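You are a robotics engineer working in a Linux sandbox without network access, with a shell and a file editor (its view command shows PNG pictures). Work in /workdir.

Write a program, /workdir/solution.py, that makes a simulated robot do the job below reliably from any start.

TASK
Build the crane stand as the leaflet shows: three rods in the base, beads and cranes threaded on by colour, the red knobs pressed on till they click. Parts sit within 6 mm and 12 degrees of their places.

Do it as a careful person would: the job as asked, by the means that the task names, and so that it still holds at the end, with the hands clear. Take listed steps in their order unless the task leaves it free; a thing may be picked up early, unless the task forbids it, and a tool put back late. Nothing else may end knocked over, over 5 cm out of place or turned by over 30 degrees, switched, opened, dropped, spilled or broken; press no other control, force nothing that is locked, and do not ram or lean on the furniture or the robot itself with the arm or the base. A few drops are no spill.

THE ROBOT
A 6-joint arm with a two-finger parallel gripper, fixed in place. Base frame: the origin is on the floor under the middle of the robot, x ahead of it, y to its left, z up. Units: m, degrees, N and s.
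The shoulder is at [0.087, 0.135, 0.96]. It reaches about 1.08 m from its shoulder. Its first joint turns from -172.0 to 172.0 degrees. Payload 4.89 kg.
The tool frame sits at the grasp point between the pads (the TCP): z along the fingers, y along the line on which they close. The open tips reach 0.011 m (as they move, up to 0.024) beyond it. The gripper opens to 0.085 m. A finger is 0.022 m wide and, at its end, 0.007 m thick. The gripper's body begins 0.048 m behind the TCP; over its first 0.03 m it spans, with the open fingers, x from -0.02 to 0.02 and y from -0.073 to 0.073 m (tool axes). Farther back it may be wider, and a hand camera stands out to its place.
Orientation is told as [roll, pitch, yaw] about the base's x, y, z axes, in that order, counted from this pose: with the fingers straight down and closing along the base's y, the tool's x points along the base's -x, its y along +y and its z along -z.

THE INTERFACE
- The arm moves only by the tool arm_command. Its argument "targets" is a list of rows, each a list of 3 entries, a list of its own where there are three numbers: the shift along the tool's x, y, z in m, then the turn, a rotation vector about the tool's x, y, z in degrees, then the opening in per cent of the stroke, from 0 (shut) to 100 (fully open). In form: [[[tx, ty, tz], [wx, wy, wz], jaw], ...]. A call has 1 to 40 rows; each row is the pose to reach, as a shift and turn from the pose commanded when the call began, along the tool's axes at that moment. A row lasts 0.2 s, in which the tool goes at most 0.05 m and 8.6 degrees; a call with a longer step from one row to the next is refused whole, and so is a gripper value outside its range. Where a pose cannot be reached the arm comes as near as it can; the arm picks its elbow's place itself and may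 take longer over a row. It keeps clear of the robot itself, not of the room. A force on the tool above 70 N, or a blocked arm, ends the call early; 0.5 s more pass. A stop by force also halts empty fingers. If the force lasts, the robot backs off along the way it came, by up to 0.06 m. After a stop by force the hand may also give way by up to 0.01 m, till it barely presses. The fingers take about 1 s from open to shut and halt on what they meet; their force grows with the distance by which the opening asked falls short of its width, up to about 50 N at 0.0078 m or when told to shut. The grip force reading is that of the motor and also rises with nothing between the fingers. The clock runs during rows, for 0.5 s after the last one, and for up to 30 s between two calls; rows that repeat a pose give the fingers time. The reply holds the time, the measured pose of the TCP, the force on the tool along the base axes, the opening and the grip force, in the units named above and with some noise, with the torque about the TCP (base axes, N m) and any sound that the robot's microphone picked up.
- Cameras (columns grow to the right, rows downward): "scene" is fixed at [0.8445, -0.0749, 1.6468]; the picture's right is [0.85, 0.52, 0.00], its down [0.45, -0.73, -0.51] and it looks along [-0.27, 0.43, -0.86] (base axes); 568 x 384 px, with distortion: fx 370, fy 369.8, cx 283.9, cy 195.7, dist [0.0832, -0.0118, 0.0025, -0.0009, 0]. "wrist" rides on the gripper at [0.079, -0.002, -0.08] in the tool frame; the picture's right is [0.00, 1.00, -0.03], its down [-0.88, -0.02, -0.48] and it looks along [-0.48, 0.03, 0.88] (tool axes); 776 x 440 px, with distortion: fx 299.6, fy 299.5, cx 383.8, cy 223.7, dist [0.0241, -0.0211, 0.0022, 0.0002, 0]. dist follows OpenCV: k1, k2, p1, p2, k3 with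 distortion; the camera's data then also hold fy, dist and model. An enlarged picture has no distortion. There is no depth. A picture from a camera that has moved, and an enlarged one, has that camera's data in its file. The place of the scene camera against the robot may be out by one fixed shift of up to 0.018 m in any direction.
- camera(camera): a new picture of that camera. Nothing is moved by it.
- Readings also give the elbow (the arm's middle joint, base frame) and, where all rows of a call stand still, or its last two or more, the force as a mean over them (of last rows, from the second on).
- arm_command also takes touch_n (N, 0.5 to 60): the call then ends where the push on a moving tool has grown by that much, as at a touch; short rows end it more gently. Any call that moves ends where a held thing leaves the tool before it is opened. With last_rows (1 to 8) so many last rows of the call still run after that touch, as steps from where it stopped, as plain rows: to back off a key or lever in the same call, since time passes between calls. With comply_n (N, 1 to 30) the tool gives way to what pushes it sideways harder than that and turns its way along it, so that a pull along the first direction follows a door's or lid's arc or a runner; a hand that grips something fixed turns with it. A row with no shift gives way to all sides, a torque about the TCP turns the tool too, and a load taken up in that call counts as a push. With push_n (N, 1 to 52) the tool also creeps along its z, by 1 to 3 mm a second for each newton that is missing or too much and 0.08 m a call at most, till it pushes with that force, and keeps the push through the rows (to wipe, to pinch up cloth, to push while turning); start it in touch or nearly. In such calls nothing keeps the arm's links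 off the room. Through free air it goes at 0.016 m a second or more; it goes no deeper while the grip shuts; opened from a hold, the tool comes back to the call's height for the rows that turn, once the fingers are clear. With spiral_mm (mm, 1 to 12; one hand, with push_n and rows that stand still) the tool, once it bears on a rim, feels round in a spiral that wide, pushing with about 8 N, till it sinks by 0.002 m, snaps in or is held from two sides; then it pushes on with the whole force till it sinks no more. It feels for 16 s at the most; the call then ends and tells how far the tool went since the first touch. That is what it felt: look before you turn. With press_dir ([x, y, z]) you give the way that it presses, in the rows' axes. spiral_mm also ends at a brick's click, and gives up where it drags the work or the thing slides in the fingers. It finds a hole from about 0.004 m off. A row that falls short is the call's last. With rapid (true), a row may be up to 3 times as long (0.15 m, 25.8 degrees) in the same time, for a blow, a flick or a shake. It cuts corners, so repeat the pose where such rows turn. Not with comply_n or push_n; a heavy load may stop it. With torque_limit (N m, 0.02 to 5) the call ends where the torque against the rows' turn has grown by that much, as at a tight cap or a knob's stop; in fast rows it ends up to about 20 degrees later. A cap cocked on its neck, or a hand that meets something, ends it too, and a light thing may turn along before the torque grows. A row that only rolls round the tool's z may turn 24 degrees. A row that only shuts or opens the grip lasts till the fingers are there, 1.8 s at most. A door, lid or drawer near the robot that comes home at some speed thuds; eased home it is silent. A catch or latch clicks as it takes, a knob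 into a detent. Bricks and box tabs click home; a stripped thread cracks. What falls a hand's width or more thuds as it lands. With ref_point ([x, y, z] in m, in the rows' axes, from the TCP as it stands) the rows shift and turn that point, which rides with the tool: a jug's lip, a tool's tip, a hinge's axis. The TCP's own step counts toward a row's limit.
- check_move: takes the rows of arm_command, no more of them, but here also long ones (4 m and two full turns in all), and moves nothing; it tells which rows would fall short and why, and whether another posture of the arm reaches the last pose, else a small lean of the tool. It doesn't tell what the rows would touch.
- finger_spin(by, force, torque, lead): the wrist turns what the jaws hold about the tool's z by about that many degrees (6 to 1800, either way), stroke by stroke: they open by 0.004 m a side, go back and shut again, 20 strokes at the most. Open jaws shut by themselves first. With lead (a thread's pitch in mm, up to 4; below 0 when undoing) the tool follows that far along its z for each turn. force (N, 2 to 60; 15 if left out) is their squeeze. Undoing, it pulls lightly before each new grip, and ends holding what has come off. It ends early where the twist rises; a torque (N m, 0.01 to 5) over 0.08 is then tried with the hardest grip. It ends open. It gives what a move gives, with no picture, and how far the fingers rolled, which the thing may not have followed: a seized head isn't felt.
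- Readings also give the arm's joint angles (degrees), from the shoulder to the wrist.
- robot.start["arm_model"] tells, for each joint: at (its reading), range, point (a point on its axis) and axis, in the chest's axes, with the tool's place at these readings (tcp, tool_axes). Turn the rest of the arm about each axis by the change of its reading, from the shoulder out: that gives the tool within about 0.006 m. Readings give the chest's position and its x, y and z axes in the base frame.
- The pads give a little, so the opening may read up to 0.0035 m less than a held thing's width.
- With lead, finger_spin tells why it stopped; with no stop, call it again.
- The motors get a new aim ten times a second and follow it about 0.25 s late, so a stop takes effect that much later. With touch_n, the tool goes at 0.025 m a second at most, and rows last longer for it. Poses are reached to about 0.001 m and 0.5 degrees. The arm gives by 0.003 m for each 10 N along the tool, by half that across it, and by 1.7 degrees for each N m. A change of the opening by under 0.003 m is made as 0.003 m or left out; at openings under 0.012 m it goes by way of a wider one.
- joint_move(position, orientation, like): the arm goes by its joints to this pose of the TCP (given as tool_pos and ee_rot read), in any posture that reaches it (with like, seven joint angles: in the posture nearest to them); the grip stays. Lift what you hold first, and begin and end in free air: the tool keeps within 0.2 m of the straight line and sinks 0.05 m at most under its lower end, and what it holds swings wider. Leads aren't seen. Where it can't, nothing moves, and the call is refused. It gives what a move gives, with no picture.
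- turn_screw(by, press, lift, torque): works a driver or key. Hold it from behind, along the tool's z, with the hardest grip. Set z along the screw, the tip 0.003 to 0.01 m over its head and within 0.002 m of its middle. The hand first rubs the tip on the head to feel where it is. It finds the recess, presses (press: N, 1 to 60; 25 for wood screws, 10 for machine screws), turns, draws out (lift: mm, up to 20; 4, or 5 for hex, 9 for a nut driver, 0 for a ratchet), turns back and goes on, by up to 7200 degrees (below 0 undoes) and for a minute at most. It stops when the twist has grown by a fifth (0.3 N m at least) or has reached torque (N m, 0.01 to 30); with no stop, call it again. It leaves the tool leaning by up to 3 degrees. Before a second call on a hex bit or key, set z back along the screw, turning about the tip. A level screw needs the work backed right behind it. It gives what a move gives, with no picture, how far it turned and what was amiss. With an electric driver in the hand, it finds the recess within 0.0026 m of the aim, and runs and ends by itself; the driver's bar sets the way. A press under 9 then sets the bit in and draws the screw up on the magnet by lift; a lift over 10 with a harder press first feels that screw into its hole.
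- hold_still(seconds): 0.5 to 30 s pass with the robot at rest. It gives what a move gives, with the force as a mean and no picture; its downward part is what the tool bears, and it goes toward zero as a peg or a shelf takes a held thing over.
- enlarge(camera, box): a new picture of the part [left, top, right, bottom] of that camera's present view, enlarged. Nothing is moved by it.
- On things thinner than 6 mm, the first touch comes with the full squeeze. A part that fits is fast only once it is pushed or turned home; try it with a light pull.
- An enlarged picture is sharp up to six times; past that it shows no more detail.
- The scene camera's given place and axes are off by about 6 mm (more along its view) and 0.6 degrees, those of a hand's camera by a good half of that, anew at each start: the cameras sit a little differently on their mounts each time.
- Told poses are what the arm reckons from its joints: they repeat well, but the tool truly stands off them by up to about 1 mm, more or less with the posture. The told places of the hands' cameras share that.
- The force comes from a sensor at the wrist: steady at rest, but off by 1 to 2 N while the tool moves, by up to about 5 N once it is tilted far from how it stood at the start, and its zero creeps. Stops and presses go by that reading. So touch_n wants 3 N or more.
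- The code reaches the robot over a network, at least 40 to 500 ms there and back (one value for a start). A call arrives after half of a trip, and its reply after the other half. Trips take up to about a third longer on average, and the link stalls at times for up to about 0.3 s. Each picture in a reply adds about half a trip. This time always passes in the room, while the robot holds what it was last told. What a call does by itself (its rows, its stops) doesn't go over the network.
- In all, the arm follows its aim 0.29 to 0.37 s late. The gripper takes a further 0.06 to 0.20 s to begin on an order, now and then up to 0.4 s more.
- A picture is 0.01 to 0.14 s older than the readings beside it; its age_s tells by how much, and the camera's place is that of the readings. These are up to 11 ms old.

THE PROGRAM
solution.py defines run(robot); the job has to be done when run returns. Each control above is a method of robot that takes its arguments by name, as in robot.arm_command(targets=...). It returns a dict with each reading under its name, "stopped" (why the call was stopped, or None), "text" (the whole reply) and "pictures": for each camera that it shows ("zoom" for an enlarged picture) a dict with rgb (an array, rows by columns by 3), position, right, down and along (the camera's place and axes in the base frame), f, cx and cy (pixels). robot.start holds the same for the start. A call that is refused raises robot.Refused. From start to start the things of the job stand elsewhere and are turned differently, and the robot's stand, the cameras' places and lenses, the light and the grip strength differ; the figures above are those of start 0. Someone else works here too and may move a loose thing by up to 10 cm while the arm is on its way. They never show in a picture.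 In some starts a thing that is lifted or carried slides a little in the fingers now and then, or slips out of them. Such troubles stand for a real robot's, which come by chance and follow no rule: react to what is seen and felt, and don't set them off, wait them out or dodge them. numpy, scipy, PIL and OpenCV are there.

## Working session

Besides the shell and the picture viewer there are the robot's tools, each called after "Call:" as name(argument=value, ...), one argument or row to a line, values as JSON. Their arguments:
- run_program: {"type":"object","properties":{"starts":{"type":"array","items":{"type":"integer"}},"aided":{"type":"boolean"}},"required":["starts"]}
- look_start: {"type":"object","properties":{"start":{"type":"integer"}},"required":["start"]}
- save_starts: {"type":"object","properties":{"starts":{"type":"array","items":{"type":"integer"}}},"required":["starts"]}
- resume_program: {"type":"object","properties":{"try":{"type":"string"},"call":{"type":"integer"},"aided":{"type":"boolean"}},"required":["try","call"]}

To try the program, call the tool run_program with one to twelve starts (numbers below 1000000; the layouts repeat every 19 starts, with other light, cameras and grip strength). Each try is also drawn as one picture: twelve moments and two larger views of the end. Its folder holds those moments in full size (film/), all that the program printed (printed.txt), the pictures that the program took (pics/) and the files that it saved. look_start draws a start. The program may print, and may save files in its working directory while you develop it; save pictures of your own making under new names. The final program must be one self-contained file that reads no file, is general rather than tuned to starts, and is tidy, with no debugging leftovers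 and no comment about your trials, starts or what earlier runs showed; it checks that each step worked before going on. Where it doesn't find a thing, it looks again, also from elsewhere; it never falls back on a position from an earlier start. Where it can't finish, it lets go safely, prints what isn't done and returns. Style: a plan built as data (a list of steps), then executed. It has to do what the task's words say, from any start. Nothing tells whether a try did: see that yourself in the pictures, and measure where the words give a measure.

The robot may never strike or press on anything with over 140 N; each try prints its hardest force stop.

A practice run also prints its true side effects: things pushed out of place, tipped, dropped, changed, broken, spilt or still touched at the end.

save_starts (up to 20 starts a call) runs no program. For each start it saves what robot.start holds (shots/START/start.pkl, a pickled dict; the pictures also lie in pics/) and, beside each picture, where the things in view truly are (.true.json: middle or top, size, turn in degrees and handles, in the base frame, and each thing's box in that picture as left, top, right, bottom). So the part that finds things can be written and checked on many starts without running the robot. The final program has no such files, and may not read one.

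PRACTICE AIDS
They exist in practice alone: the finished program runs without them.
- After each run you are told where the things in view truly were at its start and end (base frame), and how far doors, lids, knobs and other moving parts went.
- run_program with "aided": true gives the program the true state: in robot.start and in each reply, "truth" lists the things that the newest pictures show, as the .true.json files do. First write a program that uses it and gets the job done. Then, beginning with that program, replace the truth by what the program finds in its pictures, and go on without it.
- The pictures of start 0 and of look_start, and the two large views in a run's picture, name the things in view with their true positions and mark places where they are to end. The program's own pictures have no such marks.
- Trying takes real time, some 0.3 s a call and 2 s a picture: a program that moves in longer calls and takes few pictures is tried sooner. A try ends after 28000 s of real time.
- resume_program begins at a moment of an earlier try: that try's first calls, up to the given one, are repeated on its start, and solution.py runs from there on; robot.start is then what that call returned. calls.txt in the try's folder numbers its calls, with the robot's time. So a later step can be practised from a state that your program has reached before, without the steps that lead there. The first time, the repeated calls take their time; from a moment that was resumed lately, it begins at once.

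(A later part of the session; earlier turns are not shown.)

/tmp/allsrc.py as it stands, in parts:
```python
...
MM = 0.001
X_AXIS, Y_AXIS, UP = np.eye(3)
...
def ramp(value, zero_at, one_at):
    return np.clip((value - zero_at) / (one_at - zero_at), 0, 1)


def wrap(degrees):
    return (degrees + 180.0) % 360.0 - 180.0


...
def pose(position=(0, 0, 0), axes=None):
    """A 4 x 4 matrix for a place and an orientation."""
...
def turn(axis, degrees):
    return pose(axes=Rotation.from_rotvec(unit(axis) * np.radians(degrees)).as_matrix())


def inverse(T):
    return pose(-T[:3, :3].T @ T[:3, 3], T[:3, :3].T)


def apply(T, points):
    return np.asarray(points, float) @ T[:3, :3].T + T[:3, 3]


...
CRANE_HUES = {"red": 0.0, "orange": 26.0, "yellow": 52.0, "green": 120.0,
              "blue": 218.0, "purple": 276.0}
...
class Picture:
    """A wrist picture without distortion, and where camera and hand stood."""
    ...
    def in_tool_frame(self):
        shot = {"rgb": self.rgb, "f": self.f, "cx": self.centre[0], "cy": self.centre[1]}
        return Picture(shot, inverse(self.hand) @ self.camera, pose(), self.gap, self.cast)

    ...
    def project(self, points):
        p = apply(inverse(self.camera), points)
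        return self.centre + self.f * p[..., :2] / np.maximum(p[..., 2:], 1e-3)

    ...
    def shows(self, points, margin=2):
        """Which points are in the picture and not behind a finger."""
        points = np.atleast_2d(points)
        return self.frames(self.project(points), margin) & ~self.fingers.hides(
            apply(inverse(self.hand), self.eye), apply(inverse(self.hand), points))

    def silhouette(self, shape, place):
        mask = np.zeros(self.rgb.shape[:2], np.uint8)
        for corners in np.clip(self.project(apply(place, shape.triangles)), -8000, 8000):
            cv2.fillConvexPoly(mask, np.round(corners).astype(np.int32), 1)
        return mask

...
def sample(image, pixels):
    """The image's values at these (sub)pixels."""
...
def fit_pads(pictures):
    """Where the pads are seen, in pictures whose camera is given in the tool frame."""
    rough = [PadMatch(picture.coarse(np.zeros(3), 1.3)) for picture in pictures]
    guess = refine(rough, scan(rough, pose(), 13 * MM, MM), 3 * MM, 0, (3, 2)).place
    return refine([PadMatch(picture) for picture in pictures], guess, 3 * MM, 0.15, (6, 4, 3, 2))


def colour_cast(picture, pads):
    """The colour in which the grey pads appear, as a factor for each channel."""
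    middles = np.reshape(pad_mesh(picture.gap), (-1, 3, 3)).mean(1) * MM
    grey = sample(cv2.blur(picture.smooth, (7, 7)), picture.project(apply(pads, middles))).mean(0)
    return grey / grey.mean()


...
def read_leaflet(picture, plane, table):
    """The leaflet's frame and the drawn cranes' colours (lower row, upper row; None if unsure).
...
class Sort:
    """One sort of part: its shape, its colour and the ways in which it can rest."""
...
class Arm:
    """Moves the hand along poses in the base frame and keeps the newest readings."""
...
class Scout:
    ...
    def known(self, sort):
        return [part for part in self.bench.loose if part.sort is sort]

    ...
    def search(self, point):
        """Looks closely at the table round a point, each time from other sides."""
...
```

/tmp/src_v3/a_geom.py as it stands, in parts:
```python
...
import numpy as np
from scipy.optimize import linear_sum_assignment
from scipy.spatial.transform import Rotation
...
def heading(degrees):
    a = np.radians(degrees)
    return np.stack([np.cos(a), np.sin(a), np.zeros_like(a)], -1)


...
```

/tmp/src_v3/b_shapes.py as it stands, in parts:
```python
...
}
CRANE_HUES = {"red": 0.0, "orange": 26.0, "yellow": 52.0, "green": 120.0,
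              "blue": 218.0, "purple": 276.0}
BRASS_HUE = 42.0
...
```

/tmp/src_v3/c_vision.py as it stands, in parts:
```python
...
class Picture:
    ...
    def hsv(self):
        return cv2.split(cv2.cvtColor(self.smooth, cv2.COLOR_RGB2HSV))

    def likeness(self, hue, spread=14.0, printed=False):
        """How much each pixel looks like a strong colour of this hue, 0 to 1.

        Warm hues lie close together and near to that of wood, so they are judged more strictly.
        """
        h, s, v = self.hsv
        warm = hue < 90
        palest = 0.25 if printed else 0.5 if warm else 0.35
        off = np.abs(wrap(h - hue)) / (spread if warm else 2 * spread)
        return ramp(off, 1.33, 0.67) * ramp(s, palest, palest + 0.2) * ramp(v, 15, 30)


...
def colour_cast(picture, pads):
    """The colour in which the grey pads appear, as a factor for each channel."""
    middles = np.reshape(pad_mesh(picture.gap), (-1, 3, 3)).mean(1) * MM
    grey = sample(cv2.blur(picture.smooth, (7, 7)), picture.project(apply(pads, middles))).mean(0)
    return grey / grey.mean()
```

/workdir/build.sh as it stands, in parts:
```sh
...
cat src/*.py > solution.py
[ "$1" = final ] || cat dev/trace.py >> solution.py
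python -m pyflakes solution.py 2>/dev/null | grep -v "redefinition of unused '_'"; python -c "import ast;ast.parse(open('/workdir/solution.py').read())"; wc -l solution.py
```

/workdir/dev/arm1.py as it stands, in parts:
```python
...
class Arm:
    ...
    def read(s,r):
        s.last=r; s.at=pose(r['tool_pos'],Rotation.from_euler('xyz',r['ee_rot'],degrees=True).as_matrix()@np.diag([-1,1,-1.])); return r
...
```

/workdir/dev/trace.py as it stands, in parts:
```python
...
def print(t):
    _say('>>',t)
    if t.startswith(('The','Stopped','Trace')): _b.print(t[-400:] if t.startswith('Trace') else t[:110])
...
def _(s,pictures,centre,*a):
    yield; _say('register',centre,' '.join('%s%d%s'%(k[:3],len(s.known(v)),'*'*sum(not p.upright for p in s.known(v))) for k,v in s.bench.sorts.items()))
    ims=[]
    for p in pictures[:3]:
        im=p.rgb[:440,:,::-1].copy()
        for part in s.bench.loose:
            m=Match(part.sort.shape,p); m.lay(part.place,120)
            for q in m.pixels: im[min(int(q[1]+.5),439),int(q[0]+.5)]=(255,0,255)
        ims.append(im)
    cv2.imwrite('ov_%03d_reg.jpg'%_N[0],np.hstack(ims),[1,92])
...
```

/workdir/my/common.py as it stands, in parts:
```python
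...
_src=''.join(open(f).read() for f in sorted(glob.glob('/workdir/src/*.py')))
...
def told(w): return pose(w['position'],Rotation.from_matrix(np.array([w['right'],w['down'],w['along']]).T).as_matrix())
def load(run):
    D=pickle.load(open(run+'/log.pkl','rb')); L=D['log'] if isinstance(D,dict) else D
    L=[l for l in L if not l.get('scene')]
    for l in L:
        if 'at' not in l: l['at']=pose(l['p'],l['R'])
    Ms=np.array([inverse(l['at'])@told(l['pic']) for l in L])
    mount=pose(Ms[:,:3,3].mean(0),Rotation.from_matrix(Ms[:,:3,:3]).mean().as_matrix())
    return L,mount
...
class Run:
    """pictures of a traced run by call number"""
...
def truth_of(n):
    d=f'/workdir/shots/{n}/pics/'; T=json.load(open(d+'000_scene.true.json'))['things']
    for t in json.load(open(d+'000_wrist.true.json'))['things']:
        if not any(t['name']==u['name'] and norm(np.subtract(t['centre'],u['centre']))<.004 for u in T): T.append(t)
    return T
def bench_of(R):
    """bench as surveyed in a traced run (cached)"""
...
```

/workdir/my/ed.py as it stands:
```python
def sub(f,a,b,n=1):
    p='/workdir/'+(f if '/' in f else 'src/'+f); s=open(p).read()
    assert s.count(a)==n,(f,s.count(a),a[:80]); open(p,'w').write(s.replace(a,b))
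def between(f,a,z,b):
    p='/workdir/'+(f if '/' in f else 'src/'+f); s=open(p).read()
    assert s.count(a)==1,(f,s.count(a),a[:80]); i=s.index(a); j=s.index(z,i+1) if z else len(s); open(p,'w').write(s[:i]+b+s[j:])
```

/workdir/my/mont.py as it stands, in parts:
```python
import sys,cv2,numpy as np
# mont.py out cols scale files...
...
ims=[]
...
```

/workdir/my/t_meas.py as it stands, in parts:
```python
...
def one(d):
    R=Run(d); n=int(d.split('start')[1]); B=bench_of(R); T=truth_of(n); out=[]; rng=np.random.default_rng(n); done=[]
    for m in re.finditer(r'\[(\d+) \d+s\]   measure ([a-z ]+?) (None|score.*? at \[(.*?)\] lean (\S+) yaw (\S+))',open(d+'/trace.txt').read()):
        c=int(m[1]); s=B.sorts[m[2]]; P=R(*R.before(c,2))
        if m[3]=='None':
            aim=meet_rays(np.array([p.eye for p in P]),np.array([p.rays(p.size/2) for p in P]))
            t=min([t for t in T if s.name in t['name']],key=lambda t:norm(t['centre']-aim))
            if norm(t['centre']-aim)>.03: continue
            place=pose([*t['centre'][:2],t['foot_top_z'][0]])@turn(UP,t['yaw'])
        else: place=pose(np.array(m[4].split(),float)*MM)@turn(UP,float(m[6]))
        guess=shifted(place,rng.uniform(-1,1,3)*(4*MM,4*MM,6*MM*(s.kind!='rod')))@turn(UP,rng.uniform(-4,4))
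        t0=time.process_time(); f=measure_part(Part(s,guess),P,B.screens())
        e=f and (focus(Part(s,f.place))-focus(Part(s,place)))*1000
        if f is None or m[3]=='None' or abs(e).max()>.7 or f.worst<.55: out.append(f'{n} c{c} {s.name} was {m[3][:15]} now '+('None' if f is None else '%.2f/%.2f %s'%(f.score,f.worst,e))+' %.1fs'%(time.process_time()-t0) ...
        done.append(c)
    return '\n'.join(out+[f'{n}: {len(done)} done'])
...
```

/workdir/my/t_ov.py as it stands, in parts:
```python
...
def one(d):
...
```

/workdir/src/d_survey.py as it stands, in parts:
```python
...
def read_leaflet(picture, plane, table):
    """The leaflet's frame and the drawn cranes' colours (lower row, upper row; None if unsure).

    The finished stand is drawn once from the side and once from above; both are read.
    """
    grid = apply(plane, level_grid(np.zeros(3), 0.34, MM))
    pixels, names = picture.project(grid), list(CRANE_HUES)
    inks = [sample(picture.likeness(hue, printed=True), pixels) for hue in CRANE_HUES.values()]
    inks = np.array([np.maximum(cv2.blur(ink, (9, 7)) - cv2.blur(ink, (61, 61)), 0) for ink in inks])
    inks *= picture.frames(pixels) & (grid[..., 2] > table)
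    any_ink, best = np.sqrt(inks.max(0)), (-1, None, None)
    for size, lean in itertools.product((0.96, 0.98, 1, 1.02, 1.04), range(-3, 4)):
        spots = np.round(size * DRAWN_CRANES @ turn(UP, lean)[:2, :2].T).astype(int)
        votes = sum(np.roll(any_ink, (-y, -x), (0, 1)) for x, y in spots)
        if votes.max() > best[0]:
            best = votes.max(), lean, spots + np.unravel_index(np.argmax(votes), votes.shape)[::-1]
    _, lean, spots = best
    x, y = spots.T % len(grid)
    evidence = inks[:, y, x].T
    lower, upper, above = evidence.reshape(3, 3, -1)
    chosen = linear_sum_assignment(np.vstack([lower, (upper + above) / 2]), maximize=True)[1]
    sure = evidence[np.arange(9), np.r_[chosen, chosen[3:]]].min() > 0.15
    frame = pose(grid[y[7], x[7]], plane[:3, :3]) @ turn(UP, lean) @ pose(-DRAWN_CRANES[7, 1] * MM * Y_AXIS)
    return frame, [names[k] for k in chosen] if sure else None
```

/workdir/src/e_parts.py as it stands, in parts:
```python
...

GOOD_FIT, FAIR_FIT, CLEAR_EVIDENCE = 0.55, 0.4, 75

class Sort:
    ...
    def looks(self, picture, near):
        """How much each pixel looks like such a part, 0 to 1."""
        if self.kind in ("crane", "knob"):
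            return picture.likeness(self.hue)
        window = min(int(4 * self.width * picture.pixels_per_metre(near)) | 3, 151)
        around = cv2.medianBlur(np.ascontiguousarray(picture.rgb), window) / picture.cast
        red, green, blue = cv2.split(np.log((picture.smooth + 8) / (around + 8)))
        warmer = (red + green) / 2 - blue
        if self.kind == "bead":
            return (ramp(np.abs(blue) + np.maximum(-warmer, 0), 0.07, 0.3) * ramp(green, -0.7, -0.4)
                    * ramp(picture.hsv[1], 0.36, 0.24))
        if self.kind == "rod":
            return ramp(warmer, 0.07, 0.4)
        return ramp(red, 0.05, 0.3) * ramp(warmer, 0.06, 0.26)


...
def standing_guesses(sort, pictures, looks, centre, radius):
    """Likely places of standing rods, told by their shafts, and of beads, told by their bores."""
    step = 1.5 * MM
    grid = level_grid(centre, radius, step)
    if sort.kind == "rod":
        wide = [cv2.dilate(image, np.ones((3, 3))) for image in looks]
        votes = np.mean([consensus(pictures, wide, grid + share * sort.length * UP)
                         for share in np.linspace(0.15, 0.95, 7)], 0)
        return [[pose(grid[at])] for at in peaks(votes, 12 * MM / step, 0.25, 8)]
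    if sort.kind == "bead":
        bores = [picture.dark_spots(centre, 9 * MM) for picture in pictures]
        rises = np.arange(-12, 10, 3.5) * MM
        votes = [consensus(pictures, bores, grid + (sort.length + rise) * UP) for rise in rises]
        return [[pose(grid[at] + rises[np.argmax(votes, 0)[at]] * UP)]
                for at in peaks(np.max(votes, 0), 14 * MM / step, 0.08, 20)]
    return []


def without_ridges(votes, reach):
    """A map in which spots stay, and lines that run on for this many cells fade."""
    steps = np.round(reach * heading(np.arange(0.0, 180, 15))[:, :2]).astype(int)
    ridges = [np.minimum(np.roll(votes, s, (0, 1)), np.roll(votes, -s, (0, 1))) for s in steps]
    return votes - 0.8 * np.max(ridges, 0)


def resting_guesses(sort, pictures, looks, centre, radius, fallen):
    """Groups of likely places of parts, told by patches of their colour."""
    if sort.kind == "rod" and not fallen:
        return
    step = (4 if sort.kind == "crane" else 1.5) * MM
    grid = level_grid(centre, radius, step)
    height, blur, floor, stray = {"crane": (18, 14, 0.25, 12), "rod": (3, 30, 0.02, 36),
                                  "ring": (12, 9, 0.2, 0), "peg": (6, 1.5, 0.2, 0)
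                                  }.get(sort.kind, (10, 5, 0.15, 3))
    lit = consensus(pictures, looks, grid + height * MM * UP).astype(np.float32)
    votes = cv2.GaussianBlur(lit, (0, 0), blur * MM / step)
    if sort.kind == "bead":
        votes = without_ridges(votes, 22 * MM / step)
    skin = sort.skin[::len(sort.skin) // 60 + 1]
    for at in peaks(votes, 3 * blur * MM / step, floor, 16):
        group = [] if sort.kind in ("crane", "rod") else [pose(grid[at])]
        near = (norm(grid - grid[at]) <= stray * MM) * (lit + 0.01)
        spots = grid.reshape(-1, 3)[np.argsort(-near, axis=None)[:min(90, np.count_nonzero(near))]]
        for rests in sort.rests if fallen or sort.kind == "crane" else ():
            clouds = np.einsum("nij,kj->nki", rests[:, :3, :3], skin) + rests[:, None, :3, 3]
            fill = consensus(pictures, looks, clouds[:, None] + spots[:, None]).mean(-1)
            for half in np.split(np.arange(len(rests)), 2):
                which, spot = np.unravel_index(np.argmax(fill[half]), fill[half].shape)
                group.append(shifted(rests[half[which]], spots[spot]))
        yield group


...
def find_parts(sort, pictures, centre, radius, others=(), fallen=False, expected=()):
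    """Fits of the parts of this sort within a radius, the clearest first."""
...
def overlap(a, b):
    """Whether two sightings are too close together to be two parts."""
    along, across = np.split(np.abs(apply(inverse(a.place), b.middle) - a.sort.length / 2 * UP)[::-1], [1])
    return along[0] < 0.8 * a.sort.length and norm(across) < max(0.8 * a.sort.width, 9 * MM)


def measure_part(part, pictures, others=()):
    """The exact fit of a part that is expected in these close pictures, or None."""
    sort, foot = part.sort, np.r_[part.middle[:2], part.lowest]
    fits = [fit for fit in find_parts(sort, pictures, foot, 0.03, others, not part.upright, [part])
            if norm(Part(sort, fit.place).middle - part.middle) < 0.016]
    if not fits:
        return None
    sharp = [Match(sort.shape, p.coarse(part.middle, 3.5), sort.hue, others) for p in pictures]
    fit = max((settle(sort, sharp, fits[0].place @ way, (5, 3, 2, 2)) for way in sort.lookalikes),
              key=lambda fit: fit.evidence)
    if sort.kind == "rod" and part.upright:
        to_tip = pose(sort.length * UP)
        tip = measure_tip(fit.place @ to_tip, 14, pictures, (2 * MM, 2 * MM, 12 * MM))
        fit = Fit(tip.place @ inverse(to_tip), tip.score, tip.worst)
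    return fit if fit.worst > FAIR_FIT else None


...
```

```bash
cd /workdir/my && ls ../runs | tr '\n' ' '; cat t_cr.py | head -20; grep -n "cast" ../src/*.py | cut -c1-140
```

```text
002_start14 003_start14 004_start14 005_start14 006_start14 007_start14 008_start14 010_start13 011_start0 011_start12 011_start16 011_start2 011_start4 011_start6 011_start7 011_start9 012_start0 013_start0 014_start1 014_start10 014_start11 014_start15 014_start17 014_start18 014_start23 014_start26 014_start3 014_start35 014_start5 014_start8 from common import *
S=pickle.load(open('/tmp/surv.pkl','rb')); ims=[]
for run in sorted(glob.glob('/workdir/runs/011_*')):
    n=int(run.split('start')[1]); get=calibrated(run); base,scale,table,leaf=S[n]
    T=truth(n); P=get('over'); X=np.r_[base[:2,3],table+0.005]; o=[];t0=time.time()
    others=[(Shape(sheet_mesh()),leaf)]
    for c in CRANE_HUES:
        s=Sort('crane',scale,c); fs=find_parts(s,P,X,0.65,others)
        t=[t for t in T if c+' crane' in t['name']]
        o.append(c[:3]+' '+' '.join('%.2f/%d/%d/%d'%(f.score,1000*norm((t[0]['centre']-apply(f.place,[0.001,0,0.024]))[:2]),wrap(bearing(f.place[:3,0])-t[0]['yaw']),angle_between(f.place[:3,2],UP)) for f in fs if t))
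    print(n,' | '.join(o),round(time.time()-t0,1),[round(float(f.score),2) for f in find_parts(Sort('knob',scale),P,X,0.65,others)],round(time.time()-t0,1))
../src/c_vision.py:11:    def __init__(self, shot, camera, hand, gap, cast=(1, 1, 1)):
../src/c_vision.py:22:        self.camera, self.hand, self.gap, self.cast = camera, hand, gap, np.float32(cast)
../src/c_vision.py:23:        self.smooth = cv2.GaussianBlur(self.rgb.astype(np.float32), (0, 0), 1.0) / self.cast
../src/c_vision.py:36:                       self.camera, self.hand, self.gap, self.cast)
../src/c_vision.py:40:        return Picture(shot, inverse(self.hand) @ self.camera, pose(), self.gap, self.cast)
../src/c_vision.py:186:    ticks = [np.arange(-round(r / step), round(r / step) + 1) * step for r in np.broadcast_to(reach, 3)]
../src/c_vision.py:204:    spread = np.r_[np.broadcast_to(shift_sd, 3), np.radians(np.broadcast_to(turn_sd, 3)), scale_sd]
../src/c_vision.py:262:def colour_cast(picture, pads):
../src/e_parts.py:32:        around = cv2.medianBlur(np.ascontiguousarray(picture.rgb), window) / picture.cast
../src/f_arm.py:136:        self.mount, self.cast = self.told_mounts[0], np.ones(3)
../src/f_arm.py:170:        return Picture(shot, hand @ self.mount, hand, self.arm.gap, self.cast)
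../src/f_arm.py:182:            self.cast = colour_cast(pictures[-1], pads.place)
```

Call:
save_starts(
  starts=[1000,1001,1002,1003,1004,1005,1006,1007,1008,1009,1010,1011,1012,1013,1014,1015,1016,1017,1018,1019],
)

```text
shots/1000: start.pkl, pics/000_scene.true.json, pics/000_wrist.true.json
shots/1001: start.pkl, pics/000_scene.true.json, pics/000_wrist.true.json
shots/1002: start.pkl, pics/000_scene.true.json, pics/000_wrist.true.json
shots/1003: start.pkl, pics/000_scene.true.json, pics/000_wrist.true.json
shots/1004: start.pkl, pics/000_scene.true.json, pics/000_wrist.true.json
shots/1005: start.pkl, pics/000_scene.true.json, pics/000_wrist.true.json
shots/1006: start.pkl, pics/000_scene.true.json, pics/000_wrist.true.json
shots/1007: start.pkl, pics/000_scene.true.json, pics/000_wrist.true.json
shots/1008: start.pkl, pics/000_scene.true.json, pics/000_wrist.true.json
shots/1009: start.pkl, pics/000_scene.true.json, pics/000_wrist.true.json
shots/1010: start.pkl, pics/000_scene.true.json, pics/000_wrist.true.json
shots/1011: start.pkl, pics/000_scene.true.json, pics/000_wrist.true.json
shots/1012: start.pkl, pics/000_scene.true.json, pics/000_wrist.true.json
shots/1013: start.pkl, pics/000_scene.true.json, pics/000_wrist.true.json
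shots/1014: start.pkl, pics/000_scene.true.json, pics/000_wrist.true.json
shots/1015: start.pkl, pics/000_scene.true.json, pics/000_wrist.true.json
shots/1016: start.pkl, pics/000_scene.true.json, pics/000_wrist.true.json
shots/1017: start.pkl, pics/000_scene.true.json, pics/000_wrist.true.json
shots/1018: start.pkl, pics/000_scene.true.json, pics/000_wrist.true.json
shots/1019: start.pkl, pics/000_scene.true.json, pics/000_wrist.true.json
```

```bash
cd /workdir/my && python mont.py m.png 5 0.4 ../shots/10??/pics/000_wrist.png
```

```text
(no output)
```

View /workdir/my/m.png

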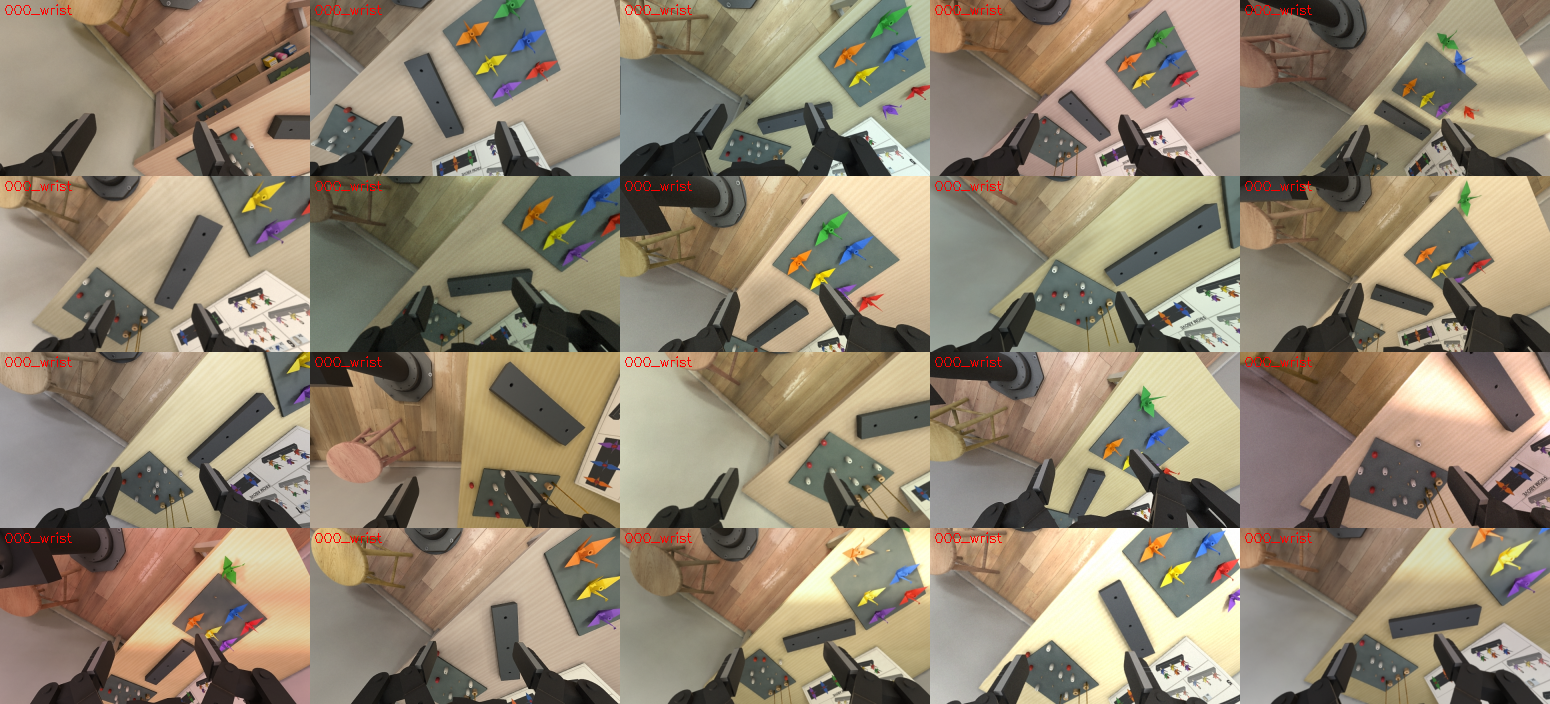

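```bash
cd /workdir/my && cat > t_col3.py <<'E'
from common import *
rows=[]; SS={c:Sort('crane',1,c) for c in CRANE_HUES}; KN=Sort('knob',1)
for d in sorted(glob.glob('/workdir/shots/*'),key=lambda d:int(d.split('/')[-1])):
    n=int(d.split('/')[-1]); st=pickle.load(open(d+'/start.pkl','rb'))
    class R: start=st
    arm=Arm(R); w=st['pictures']['wrist']; p=Picture(w,told(w),arm.at,arm.gap); T=truth_of(n)
    pt=p.in_tool_frame(); pads=fit_pads([pt]); cast=colour_cast(pt,pads.place); row=[]
    p=Picture(w,arm.at@inverse(pads.place)@pt.camera,arm.at,arm.gap)
    hs=lambda v,k: cv2.cvtColor((v/cast**k)[None].astype(np.float32),cv2.COLOR_RGB2HSV)[0]
    for c,s in SS.items():
        t=[t for t in T if s.name in t['name']]; v=[]
        if t: t=t[0]; v=p.smooth[cv2.erode(p.silhouette(s.shape,pose(t['centre'])@turn(UP,t['yaw'])@pose((-.001,0,-.023))),np.ones((7,7)))*p.clear>0]
        row.append([[np.median(wrap(hs(v,k)[:,0]-s.hue)),np.median(hs(v,k)[:,1])] for k in (0,.5,1)] if len(v)>80 else [[np.nan]*2]*3)
    tb=[t for t in T if 'base' in t['name']][0]; base=pose([*tb['centre'][:2],tb['foot_top_z'][0]])@turn(UP,tb['yaw'])
    pts=apply(base,[(x,y,0) for x in np.linspace(-.15,.15,20) for y in (.07,-.07)]); v=sample(p.smooth,p.project(pts))[p.shows(pts)]
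    rows.append(row); r=np.array(row)
    if n>=1000: print(str(n),cast,'h0',r[:3,0,0].round(),'h1',r[:3,2,0].round(),'s0',r[:3,0,1],'wood',*[np.median(hs(v,k),0)[:2] for k in (0,1) if len(v)])
rows=np.array(rows)
for k in range(3): print('cast^',k/2,'hue min',np.nanmin(rows[:,:,k,0],0).round(),'mean',np.nanmean(rows[:,:,k,0],0).round(),'max',np.nanmax(rows[:,:,k,0],0).round(),'sat min',np.nanmin(rows[:,:,k,1],0))
E
python t_col3.py | sed 's/ \+/ /g'
```

```text
1000 [1.09 0.99 0.92] h0 [nan nan nan] h1 [nan nan nan] s0 [nan nan nan] wood [27.29 0.33] [30.82 0.2 ]
1001 [0.99 1.01 1. ] h0 [6. 4. 3.] h1 [6. 4. 2.] s0 [0.76 0.83 0.86] wood [35.75 0.18] [30.75 0.19]
1002 [0.95 1.02 1.03] h0 [1. 5. 4.] h1 [ 1. 2. -0.] s0 [0.8 0.89 0.94] wood [71.3 0.17] [48.51 0.21]
1003 [1.08 0.97 0.95] h0 [-3. -2. -5.] h1 [-4. 1. 1.] s0 [0.76 0.81 0.81] wood [16.41 0.21] [24.96 0.11]
1004 [1.06 1.01 0.93] h0 [10. 5. 1.] h1 [9. 6. 3.] s0 [0.86 0.96 0.97] wood [43.89 0.28] [49.11 0.18]
1005 [1.05 1. 0.95] h0 [nan nan -2.] h1 [nan nan 2.] s0 [ nan nan 0.85] wood [37.93 0.24] [45.68 0.15]
1006 [0.98 1.07 0.94] h0 [10. 9. 8.] h1 [8. 6. 3.] s0 [0.86 0.94 0.95] wood [49.82 0.25] [27.2 0.21]
1007 [1.03 1.03 0.95] h0 [4. 5. 1.] h1 [3. 5. 1.] s0 [0.83 0.93 0.97] wood [36.48 0.27] [28.6 0.21]
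1008 [1. 1.03 0.96] h0 [nan nan nan] h1 [nan nan nan] s0 [nan nan nan] wood [53.88 0.26] [45.45 0.23]
1009 [1.08 1.02 0.91] h0 [ 3. 1. -3.] h1 [1. 2. 0.] s0 [0.78 0.85 0.9 ] wood [37.68 0.3 ] [39.13 0.17]
1010 [1.02 0.99 0.99] h0 [nan nan -1.] h1 [nan nan 1.] s0 [ nan nan 0.92] wood [44.91 0.24] [50.8 0.21]
1011 [1.11 1.01 0.88] h0 [nan nan nan] h1 [nan nan nan] s0 [nan nan nan] wood [40.78 0.44] [49.42 0.29]
1012 [1.05 1.04 0.91] h0 [nan nan nan] h1 [nan nan nan] s0 [nan nan nan] wood [39.75 0.29] [29.43 0.17]
1013 [1.01 0.99 1. ] h0 [nan 6. nan] h1 [nan 7. nan] s0 [ nan 0.92 nan] wood [49.44 0.27] [52.64 0.27]
1014 [1.13 0.95 0.92] h0 [nan nan nan] h1 [nan nan nan] s0 [nan nan nan] wood [22.89 0.29] [47.1 0.13]
1015 [1.15 0.94 0.91] h0 [-3. -3. -5.] h1 [-4. 3. 13.] s0 [0.81 0.83 0.68] wood [24.25 0.44] [40.54 0.3 ]
1016 [1.05 1.01 0.94] h0 [nan -0. -3.] h1 [nan 0. -1.] s0 [ nan 0.8 0.83] wood [30.89 0.21] [26.56 0.12]
1017 [1.07 1.02 0.92] h0 [7. 8. 4.] h1 [6. 9. 9.] s0 [0.83 0.59 0.65] wood [42. 0.34] [45.35 0.24]
1018 [1.02 1.01 0.98] h0 [2. 9. 7.] h1 [2. 9. 8.] s0 [0.78 0.8 0.83] wood [59.65 0.16] [64.14 0.13]
1019 [1.03 0.98 0.99] h0 [nan 4. 9.] h1 [nan 7. 14.] s0 [ nan 0.6 0.52] wood [39.69 0.33] [46.03 0.3 ]
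cast^ 0.0 hue min [ -3. -3. -5. -18. -1. -13.] mean [ 3. 3. -0. -2. 2. -3.] max [10. 9. 9. 7. 7. 11.] sat min [0.76 0.59 0.52 0.5 0.62 0.52]
cast^ 0.5 hue min [ -3. -1. -3. -14. 0. -11.] mean [ 3. 4. 1. -0. 2. -6.] max [ 9. 9. 11. 7. 6. 2.] sat min [0.75 0.56 0.52 0.49 0.65 0.53]
cast^ 1.0 hue min [ -4. 0. -1. -10. 0. -13.] mean [ 2. 4. 3. 2. 3. -9.] max [ 9. 9. 14. 7. 5. -3.] sat min [0.74 0.53 0.52 0.5 0.67 0.55]
```

```bash
cd /workdir/my && python - <<'E'
from ed import *
sub('b_shapes.py','''CRANE_HUES = {"red": 0.0, "orange": 26.0, "yellow": 52.0, "green": 120.0,
              "blue": 218.0, "purple": 276.0}''','''CRANE_HUES = {"red": 1.0, "orange": 29.0, "yellow": 55.0, "green": 119.0,
              "blue": 220.0, "purple": 271.0}''')
sub('c_vision.py','''        palest = 0.25 if printed else 0.5 if warm else 0.35
        off = np.abs(wrap(h - hue)) / (spread if warm else 2 * spread)
        return ramp(off, 1.33, 0.67) * ramp(s, palest, palest + 0.2) * ramp(v, 15, 30)''','''        palest = 0.22 if printed else 0.4 if 15 < hue < 90 else 0.28
        off = np.abs(wrap(h - hue)) / (spread if hue < 90 else 2 * spread)
        return ramp(off, 1.33, 0.67) * ramp(s, palest, palest + 0.17) * ramp(v, 15, 30)''')
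sub('c_vision.py','''        warm = hue < 90
''','')
sub('c_vision.py','''    """The colour in which the grey pads appear, as a factor for each channel."""''','''    """The light's colour, as a factor for each channel. Only half of the grey pads' tint
    is counted, since the table throws its own colour on them."""''')
sub('c_vision.py','return grey / grey.mean()','return np.sqrt(grey / grey.mean())')
sub('e_parts.py','ramp(picture.hsv[1], 0.36, 0.24)','ramp(picture.hsv[1], 0.42, 0.3)')
sub('e_parts.py','''    if sort.kind == "bead":
        votes = without_ridges(votes, 22 * MM / step)''','''    if sort.kind != "rod":
        votes = without_ridges(votes, 4.5 * blur * MM / step)''')
E
rm /tmp/bench_014*; cat > t_leaf.py <<'E'
from common import *
import re
for d in sorted(glob.glob('/workdir/runs/'+sys.argv[1]+'*')):
    R=Run(d); B=bench_of(R); m=re.search(r'\[(\d+) \d+s\] colours (.*)',open(d+'/trace.txt').read())
    src=_src.replace('    sure = evidence[','    G["ev"]=(evidence[np.arange(9), np.r_[chosen, chosen[3:]]],np.sort(evidence,1)[:,-2])\n    sure = evidence[') if 0 else None
    got=read_leaflet(R(int(m[1]))[0],B.leaflet,B.table)[1]
    print(d[-8:],str(got)==m[2],end='; ')
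E
python t_leaf.py 014; python t_ov.py; python t_reg.py bead,rod,knob | cut -c1-150;  python t_meas.py | grep -v "was None now 0"
```

```text
4_start1 True; _start10 True; _start11 True; _start15 True; _start17 True; _start18 True; _start23 True; _start26 True; 4_start3 True; _start35 True; 4_start5 True; 4_start8 True; 1: |bea .86/310/.7 .88/295/.7 |kno .98/322/.8 .95/297/.8 |red .74/182/.9 |ora .79/302/.9 |yel .81/312/.9 |gre .79/230/.9 |blu .80/229/1.0 |pur .74/254/.9
10: |bea .71/244/.7 .78/209/.8 |kno .94/363/.9 .86/255/.9 |red .67/193/.9 |ora .75/276/.9 |yel .68/210/.8 |gre .70/166/.7 |blu .68/205/.9 |pur .65/167/.9
11: |bea .61/61/.5 .57/58/.3 |kno .92/265/.5 .99/248/.5 |red .75/137/.9 |ora .78/278/.8 |yel .76/271/.8 |gre .77/215/.8 |blu .76/196/1.0 |pur .69/150/.7
15: |bea .82/259/.8 .80/252/.9 |kno .96/229/.7 .79/192/.5 |red .67/206/.9 |ora .74/268/.9 |yel .68/252/.9 |gre .74/226/.9 |blu .74/259/.9 |pur .68/108/.7
17: |bea .95/257/.8 .90/235/.8 |kno .96/237/.8 .95/220/.9 |red .72/141/.9 |ora .77/224/.9 |yel .79/295/.9 |gre .75/209/.9 |blu .75/202/.9 |pur .73/243/.8
18: |bea .82/272/.9 .66/197/.6 |kno .88/265/.9 .86/254/.8 |red .63/163/.9 |ora .70/226/.9 |yel .68/206/.9 |gre .61/105/.8 |blu .68/207/.9 |pur .65/141/.9
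23: |bea .93/334/.7 .92/320/.8 |kno .98/298/.8 .94/292/.6 |red .73/250/.9 |ora .79/264/.9 |yel .81/311/.9 |gre .77/141/.8 |blu .79/293/1.0 |pur .73/254/.9
26: |bea .83/265/.9 .83/265/.9 |kno .96/306/.7 .92/283/.7 |red .62/155/.9 |ora .73/237/.9 |yel .77/291/.9 |gre .71/184/.9 |blu .73/245/.9 |pur .70/246/.9
3: |bea .86/284/.8 .83/264/.8 |kno .94/295/.9 .94/202/.9 |red .66/134/1.0 |ora .72/181/.9 |yel .78/293/.9 |gre .76/195/.9 |blu .70/170/.9 |pur .67/201/.8
35: |bea .81/190/.8 .80/185/.8 |kno .96/230/.8 .96/229/.8 |red .69/120/.9 |ora .76/304/.9 |yel .74/291/.8 |gre .73/208/.8 |blu  |pur .72/174/.8
5: |bea .80/194/.8 .69/146/.8 |kno .81/205/.6 .75/189/.7 |red .60/129/.9 |ora .68/221/.9 |yel .68/211/.9 |gre .70/178/.8 |blu .69/171/.9 |pur .63/171/.9
8: |bea .83/259/.7 .80/244/.8 |kno .93/287/.8 .86/209/.6 |red .74/178/.9 |ora .76/226/.9 |yel .76/218/.8 |gre .80/142/.8 |blu .76/205/.9 |pur .70/161/.9
  1 c25 rod 2.1s: 0.82/269/0.71 0.82/256/0.67 0.79/251/0.69 
  1 c25 bead 4.1s: 0.89/232/0.71 0.87/223/0.65 0.87/221/0.72 0.86/215/0.67 0.87/212/0.64 0.84/208/0.75 
  1 c25 knob 1.0s: 0.96/230/0.76 0.90/202/0.77 0.89/196/0.75 
 10 c25 rod 3.1s: 0.83/279/0.73 0.85/276/0.67 0.82/271/0.79 
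 10 c25 bead 4.1s: 0.87/219/0.79 0.86/218/0.78 0.86/217/0.78 0.85/215/0.77 0.79/177/0.69 0.76/168/0.61 0.58/74/0.68* 
 10 c25 knob 0.7s: 0.88/195/0.81 0.82/169/0.82 0.81/166/0.82 
 11 c25 rod 2.3s: 0.96/380/0.82 0.93/359/0.80 0.90/340/0.81 
 11 c25 bead 3.9s: 0.94/253/0.66 0.89/233/0.70 0.87/221/0.71 0.86/217/0.69 0.86/216/0.73 0.86/145/0.58 
 11 c25 knob 0.5s: 0.92/210/0.78 0.90/204/0.80 0.91/75/0.22 
 11 c31 rod 2.6s: 0.91/348/0.80 0.94/341/0.82 0.87/316/0.82 
 11 c31 bead 3.7s: 0.90/235/0.72 0.88/223/0.72 0.85/214/0.68 0.88/147/0.65 0.85/146/0.71  MISS[0.698 0.249] z20 v1
 11 c31 knob 0.2s: 0.91/204/0.82 
 15 c25 rod 1.6s: 0.89/323/0.80 0.87/317/0.81 0.94/276/0.60 
 15 c25 bead 3.8s: 0.90/237/0.74 0.90/235/0.79 0.89/230/0.77 0.89/230/0.77 0.86/220/0.66 0.86/216/0.81 0.55/27/0.63*FP[0.91  0.432] 
 15 c25 knob 0.6s: 0.94/216/0.76 0.86/186/0.76 0.92/185/0.72 
 17 c25 rod 3.5s: 0.85/287/0.74 0.83/270/0.67 0.79/264/0.71 
 17 c25 bead 3.8s: 0.83/208/0.75 0.84/205/0.76 0.83/201/0.74 0.80/196/0.68 0.79/182/0.72 0.86/115/0.41 
 17 c25 knob 0.8s: 0.94/217/0.85 0.93/213/0.86 0.90/184/0.88 
 17 c31 rod 3.2s: 0.68/145/0.59 0.59/64/0.43 
 17 c31 bead 3.8s: 0.88/222/0.73 0.87/219/0.69 0.83/203/0.78 0.83/202/0.77 0.84/201/0.75 0.79/182/0.77 
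 17 c31 knob 1.3s: 0.96/233/0.82 0.95/226/0.83 0.95/223/0.86 
 18 c25 rod 2.3s: 0.86/279/0.56 0.84/271/0.60 0.80/236/0.58 
 18 c25 bead 4.1s: 0.84/210/0.79 0.83/204/0.80 0.82/198/0.78 0.78/185/0.72 0.73/161/0.60 0.69/134/0.60 0.56/26/0.81*FP[1.07  0.381] 
 18 c25 knob 1.1s: 0.95/224/0.83 0.92/211/0.77 0.84/177/0.79 
 23 c25 rod 2.4s: 0.90/318/0.77 0.87/280/0.70 0.88/266/0.55 
 23 c25 bead 3.7s: 0.93/249/0.76 0.91/240/0.74 0.90/238/0.73 0.88/231/0.65 0.87/228/0.72 0.87/221/0.73 
 23 c25 knob 0.7s: 0.97/232/0.75 0.93/215/0.78 0.96/94/0.24 
 26 c25 rod 1.9s: 0.82/277/0.73 0.82/269/0.68 0.78/254/0.70 
 26 c25 bead 3.7s: 0.89/227/0.84 0.88/227/0.83 0.85/211/0.84 0.85/211/0.83 0.84/207/0.79 0.75/156/0.60 
 26 c25 knob 0.7s: 0.94/216/0.89 0.91/206/0.90 0.90/200/0.92 
 26 c31 rod 1.7s: 0.85/291/0.62 0.82/274/0.69 0.79/254/0.63 
 26 c31 bead 3.9s: 0.85/215/0.76 0.85/213/0.83 0.85/211/0.84 0.86/146/0.78  MISS[ 0.746 -0.037] z22 v1
 26 c31 knob 0.9s: 0.87/189/0.92 0.94/147/0.87 0.95/60/0.20 
  3 c25 rod 2.7s: 0.86/309/0.84 0.86/301/0.81 0.80/237/0.72 
  3 c25 bead 4.3s: 0.87/222/0.78 0.87/220/0.78 0.87/219/0.76 0.83/211/0.67 0.83/201/0.62 0.79/182/0.58 
  3 c25 knob 0.7s: 0.94/220/0.78 0.88/195/0.76 0.84/177/0.79 
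  3 c31 rod 2.1s: 0.89/296/0.76 0.87/288/0.80 0.83/248/0.68 
  3 c31 bead 3.9s: 0.90/237/0.73 0.89/235/0.69 0.87/220/0.76 0.79/122/0.60  MISS[0.732 0.285] z23 v1 MISS[0.722 0.222] z23 v1
  3 c31 knob 0.6s: 0.92/206/0.78 0.86/179/0.77 0.82/167/0.76 
 35 c25 rod 2.0s: 0.89/321/0.73 0.87/317/0.73 0.87/294/0.70 
 35 c25 bead 3.8s: 0.87/224/0.78 0.88/223/0.78 0.87/219/0.78 0.84/206/0.80 0.76/177/0.70 0.73/157/0.74 
 35 c25 knob 0.5s: 0.89/197/0.80 0.86/187/0.80 0.86/184/0.79 
  5 c25 rod 3.1s: 0.75/216/0.61 0.72/209/0.69 0.71/206/0.69 
  5 c25 bead 4.1s: 0.89/229/0.75 0.86/216/0.78 0.86/215/0.76 0.84/213/0.70 0.84/209/0.74 0.85/209/0.76 
  5 c25 knob 0.9s: 0.92/208/0.81 0.86/185/0.81 0.89/122/0.66 
  8 c25 rod 2.1s: 0.90/335/0.78 0.89/325/0.77 0.86/311/0.74 
  8 c25 bead 3.9s: 0.92/247/0.76 0.92/245/0.75 0.88/231/0.71 0.89/230/0.79 0.86/219/0.74 0.82/203/0.70 
  8 c25 knob 0.5s: 0.95/224/0.76 0.92/208/0.80 0.83/149/0.80 
1: 20 done
10: 18 done
11 c42 rod was score 0.85/0.84 now 0.85/0.84 [ 0.79  0.21 -1.01] 0.2s
11 c63 rod was score 0.86/0.85 now 0.86/0.85 [ 1.24 -0.01 -1.04] 0.2s
11 c84 rod was score 0.84/0.83 now 0.84/0.83 [ 0.41 -0.05 -1.02] 0.2s
11 c165 red crane was score 0.74/0.72 now 0.81/0.79 [-0.01  0.02 -0.85] 0.1s
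11 c329 orange crane was score 0.71/0.69 now 0.77/0.76 [ 0.05  0.01 -0.82] 0.1s
11: 19 done
15: 18 done
17: 19 done
18: 12 done
23 c193 green crane was score 0.70/0.65 now None 0.0s
23 c201 green crane was score 0.80/0.79 now None 0.1s
23: 19 done
26 c133 bead was score 0.51/0.45 now None 0.2s
26: 12 done
3: 19 done
35: 11 done
5 c36 rod was score 0.76/0.70 now 0.75/0.69 [ 0.2   0.18 -1.12] 0.2s
5 c67 rod was score 0.83/0.78 now 0.81/0.74 [-0.04 -0.04 -1.03] 0.2s
5 c88 rod was score 0.84/0.81 now 0.85/0.82 [ 0.05 -0.07 -1.1 ] 0.3s
5: 18 done
8 c51 rod was score 0.78/0.71 now 0.77/0.69 [ 0.73  0.63 -0.1 ] 0.3s
8: 18 done
```

```bash
cd /workdir/my && python - <<'E'
from ed import *
between('e_parts.py','def without_ridges','def resting_guesses','''def without_ridges(votes, reach):
    """A map in which spots stay, while lines and areas that run on for this many cells fade."""
    steps = np.round(reach * heading(np.arange(0.0, 180, 15))[:, :2])
    ridges = [np.minimum(ndimage.shift(votes, s, order=0), ndimage.shift(votes, -s, order=0))
              for s in steps]
    return votes - 0.8 * np.max(ridges, 0)


''')
sub('a_geom.py','from scipy.optimize','from scipy import ndimage\nfrom scipy.optimize')
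sub('e_parts.py','0.55, 0.4, 75','0.55, 0.4, 95')
sub('e_parts.py','''    fits = [fit for fit in find_parts(sort, pictures, foot, 0.03, others, not part.upright, [part])
''','''    radius = 0.06 if sort.kind == "crane" else 0.03
    fits = [fit for fit in find_parts(sort, pictures, foot, radius, others, not part.upright, [part])
''')
sub('e_parts.py','max(0.8 * a.sort.width, 9 * MM)','max(0.9 * a.sort.width, 9 * MM)')
sub('dev/trace.py',"""'*'*sum(not p.upright for p in s.known(v)))""","""'*'*sum(not p.upright for p in s.known(v))+'?'*sum(not p.sure for p in s.known(v) if k!='peg'))""")
E
python t_meas.py | grep  "crane\|now None"; cd ..; ./build.sh
```

```text
11 c165 red crane was score 0.74/0.72 now 0.81/0.79 [-0.01  0.02 -0.85] 0.6s
11 c329 orange crane was score 0.71/0.69 now 0.77/0.76 [ 0.05  0.02 -0.82] 0.6s
23 c193 green crane was score 0.70/0.65 now 0.71/0.66 [-7.57 -4.71 -2.29] 0.6s
23 c201 green crane was score 0.80/0.79 now 0.80/0.79 [-7.58 -4.91 -2.35] 0.6s
26 c133 bead was score 0.51/0.45 now None 0.2s
3 c195 red crane was None now 0.78/0.75 [0.72 0.4  0.85] 0.6s
3 c207 red crane was None now 0.78/0.75 [0.76 0.27 0.81] 0.6s
3 c219 red crane was None now 0.77/0.75 [0.96 0.49 0.43] 0.6s
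3 c231 red crane was None now 0.76/0.75 [0.72 0.4  0.86] 0.6s
3 c243 red crane was None now 0.78/0.78 [0.86 0.25 0.89] 0.6s
2077 solution.py
```

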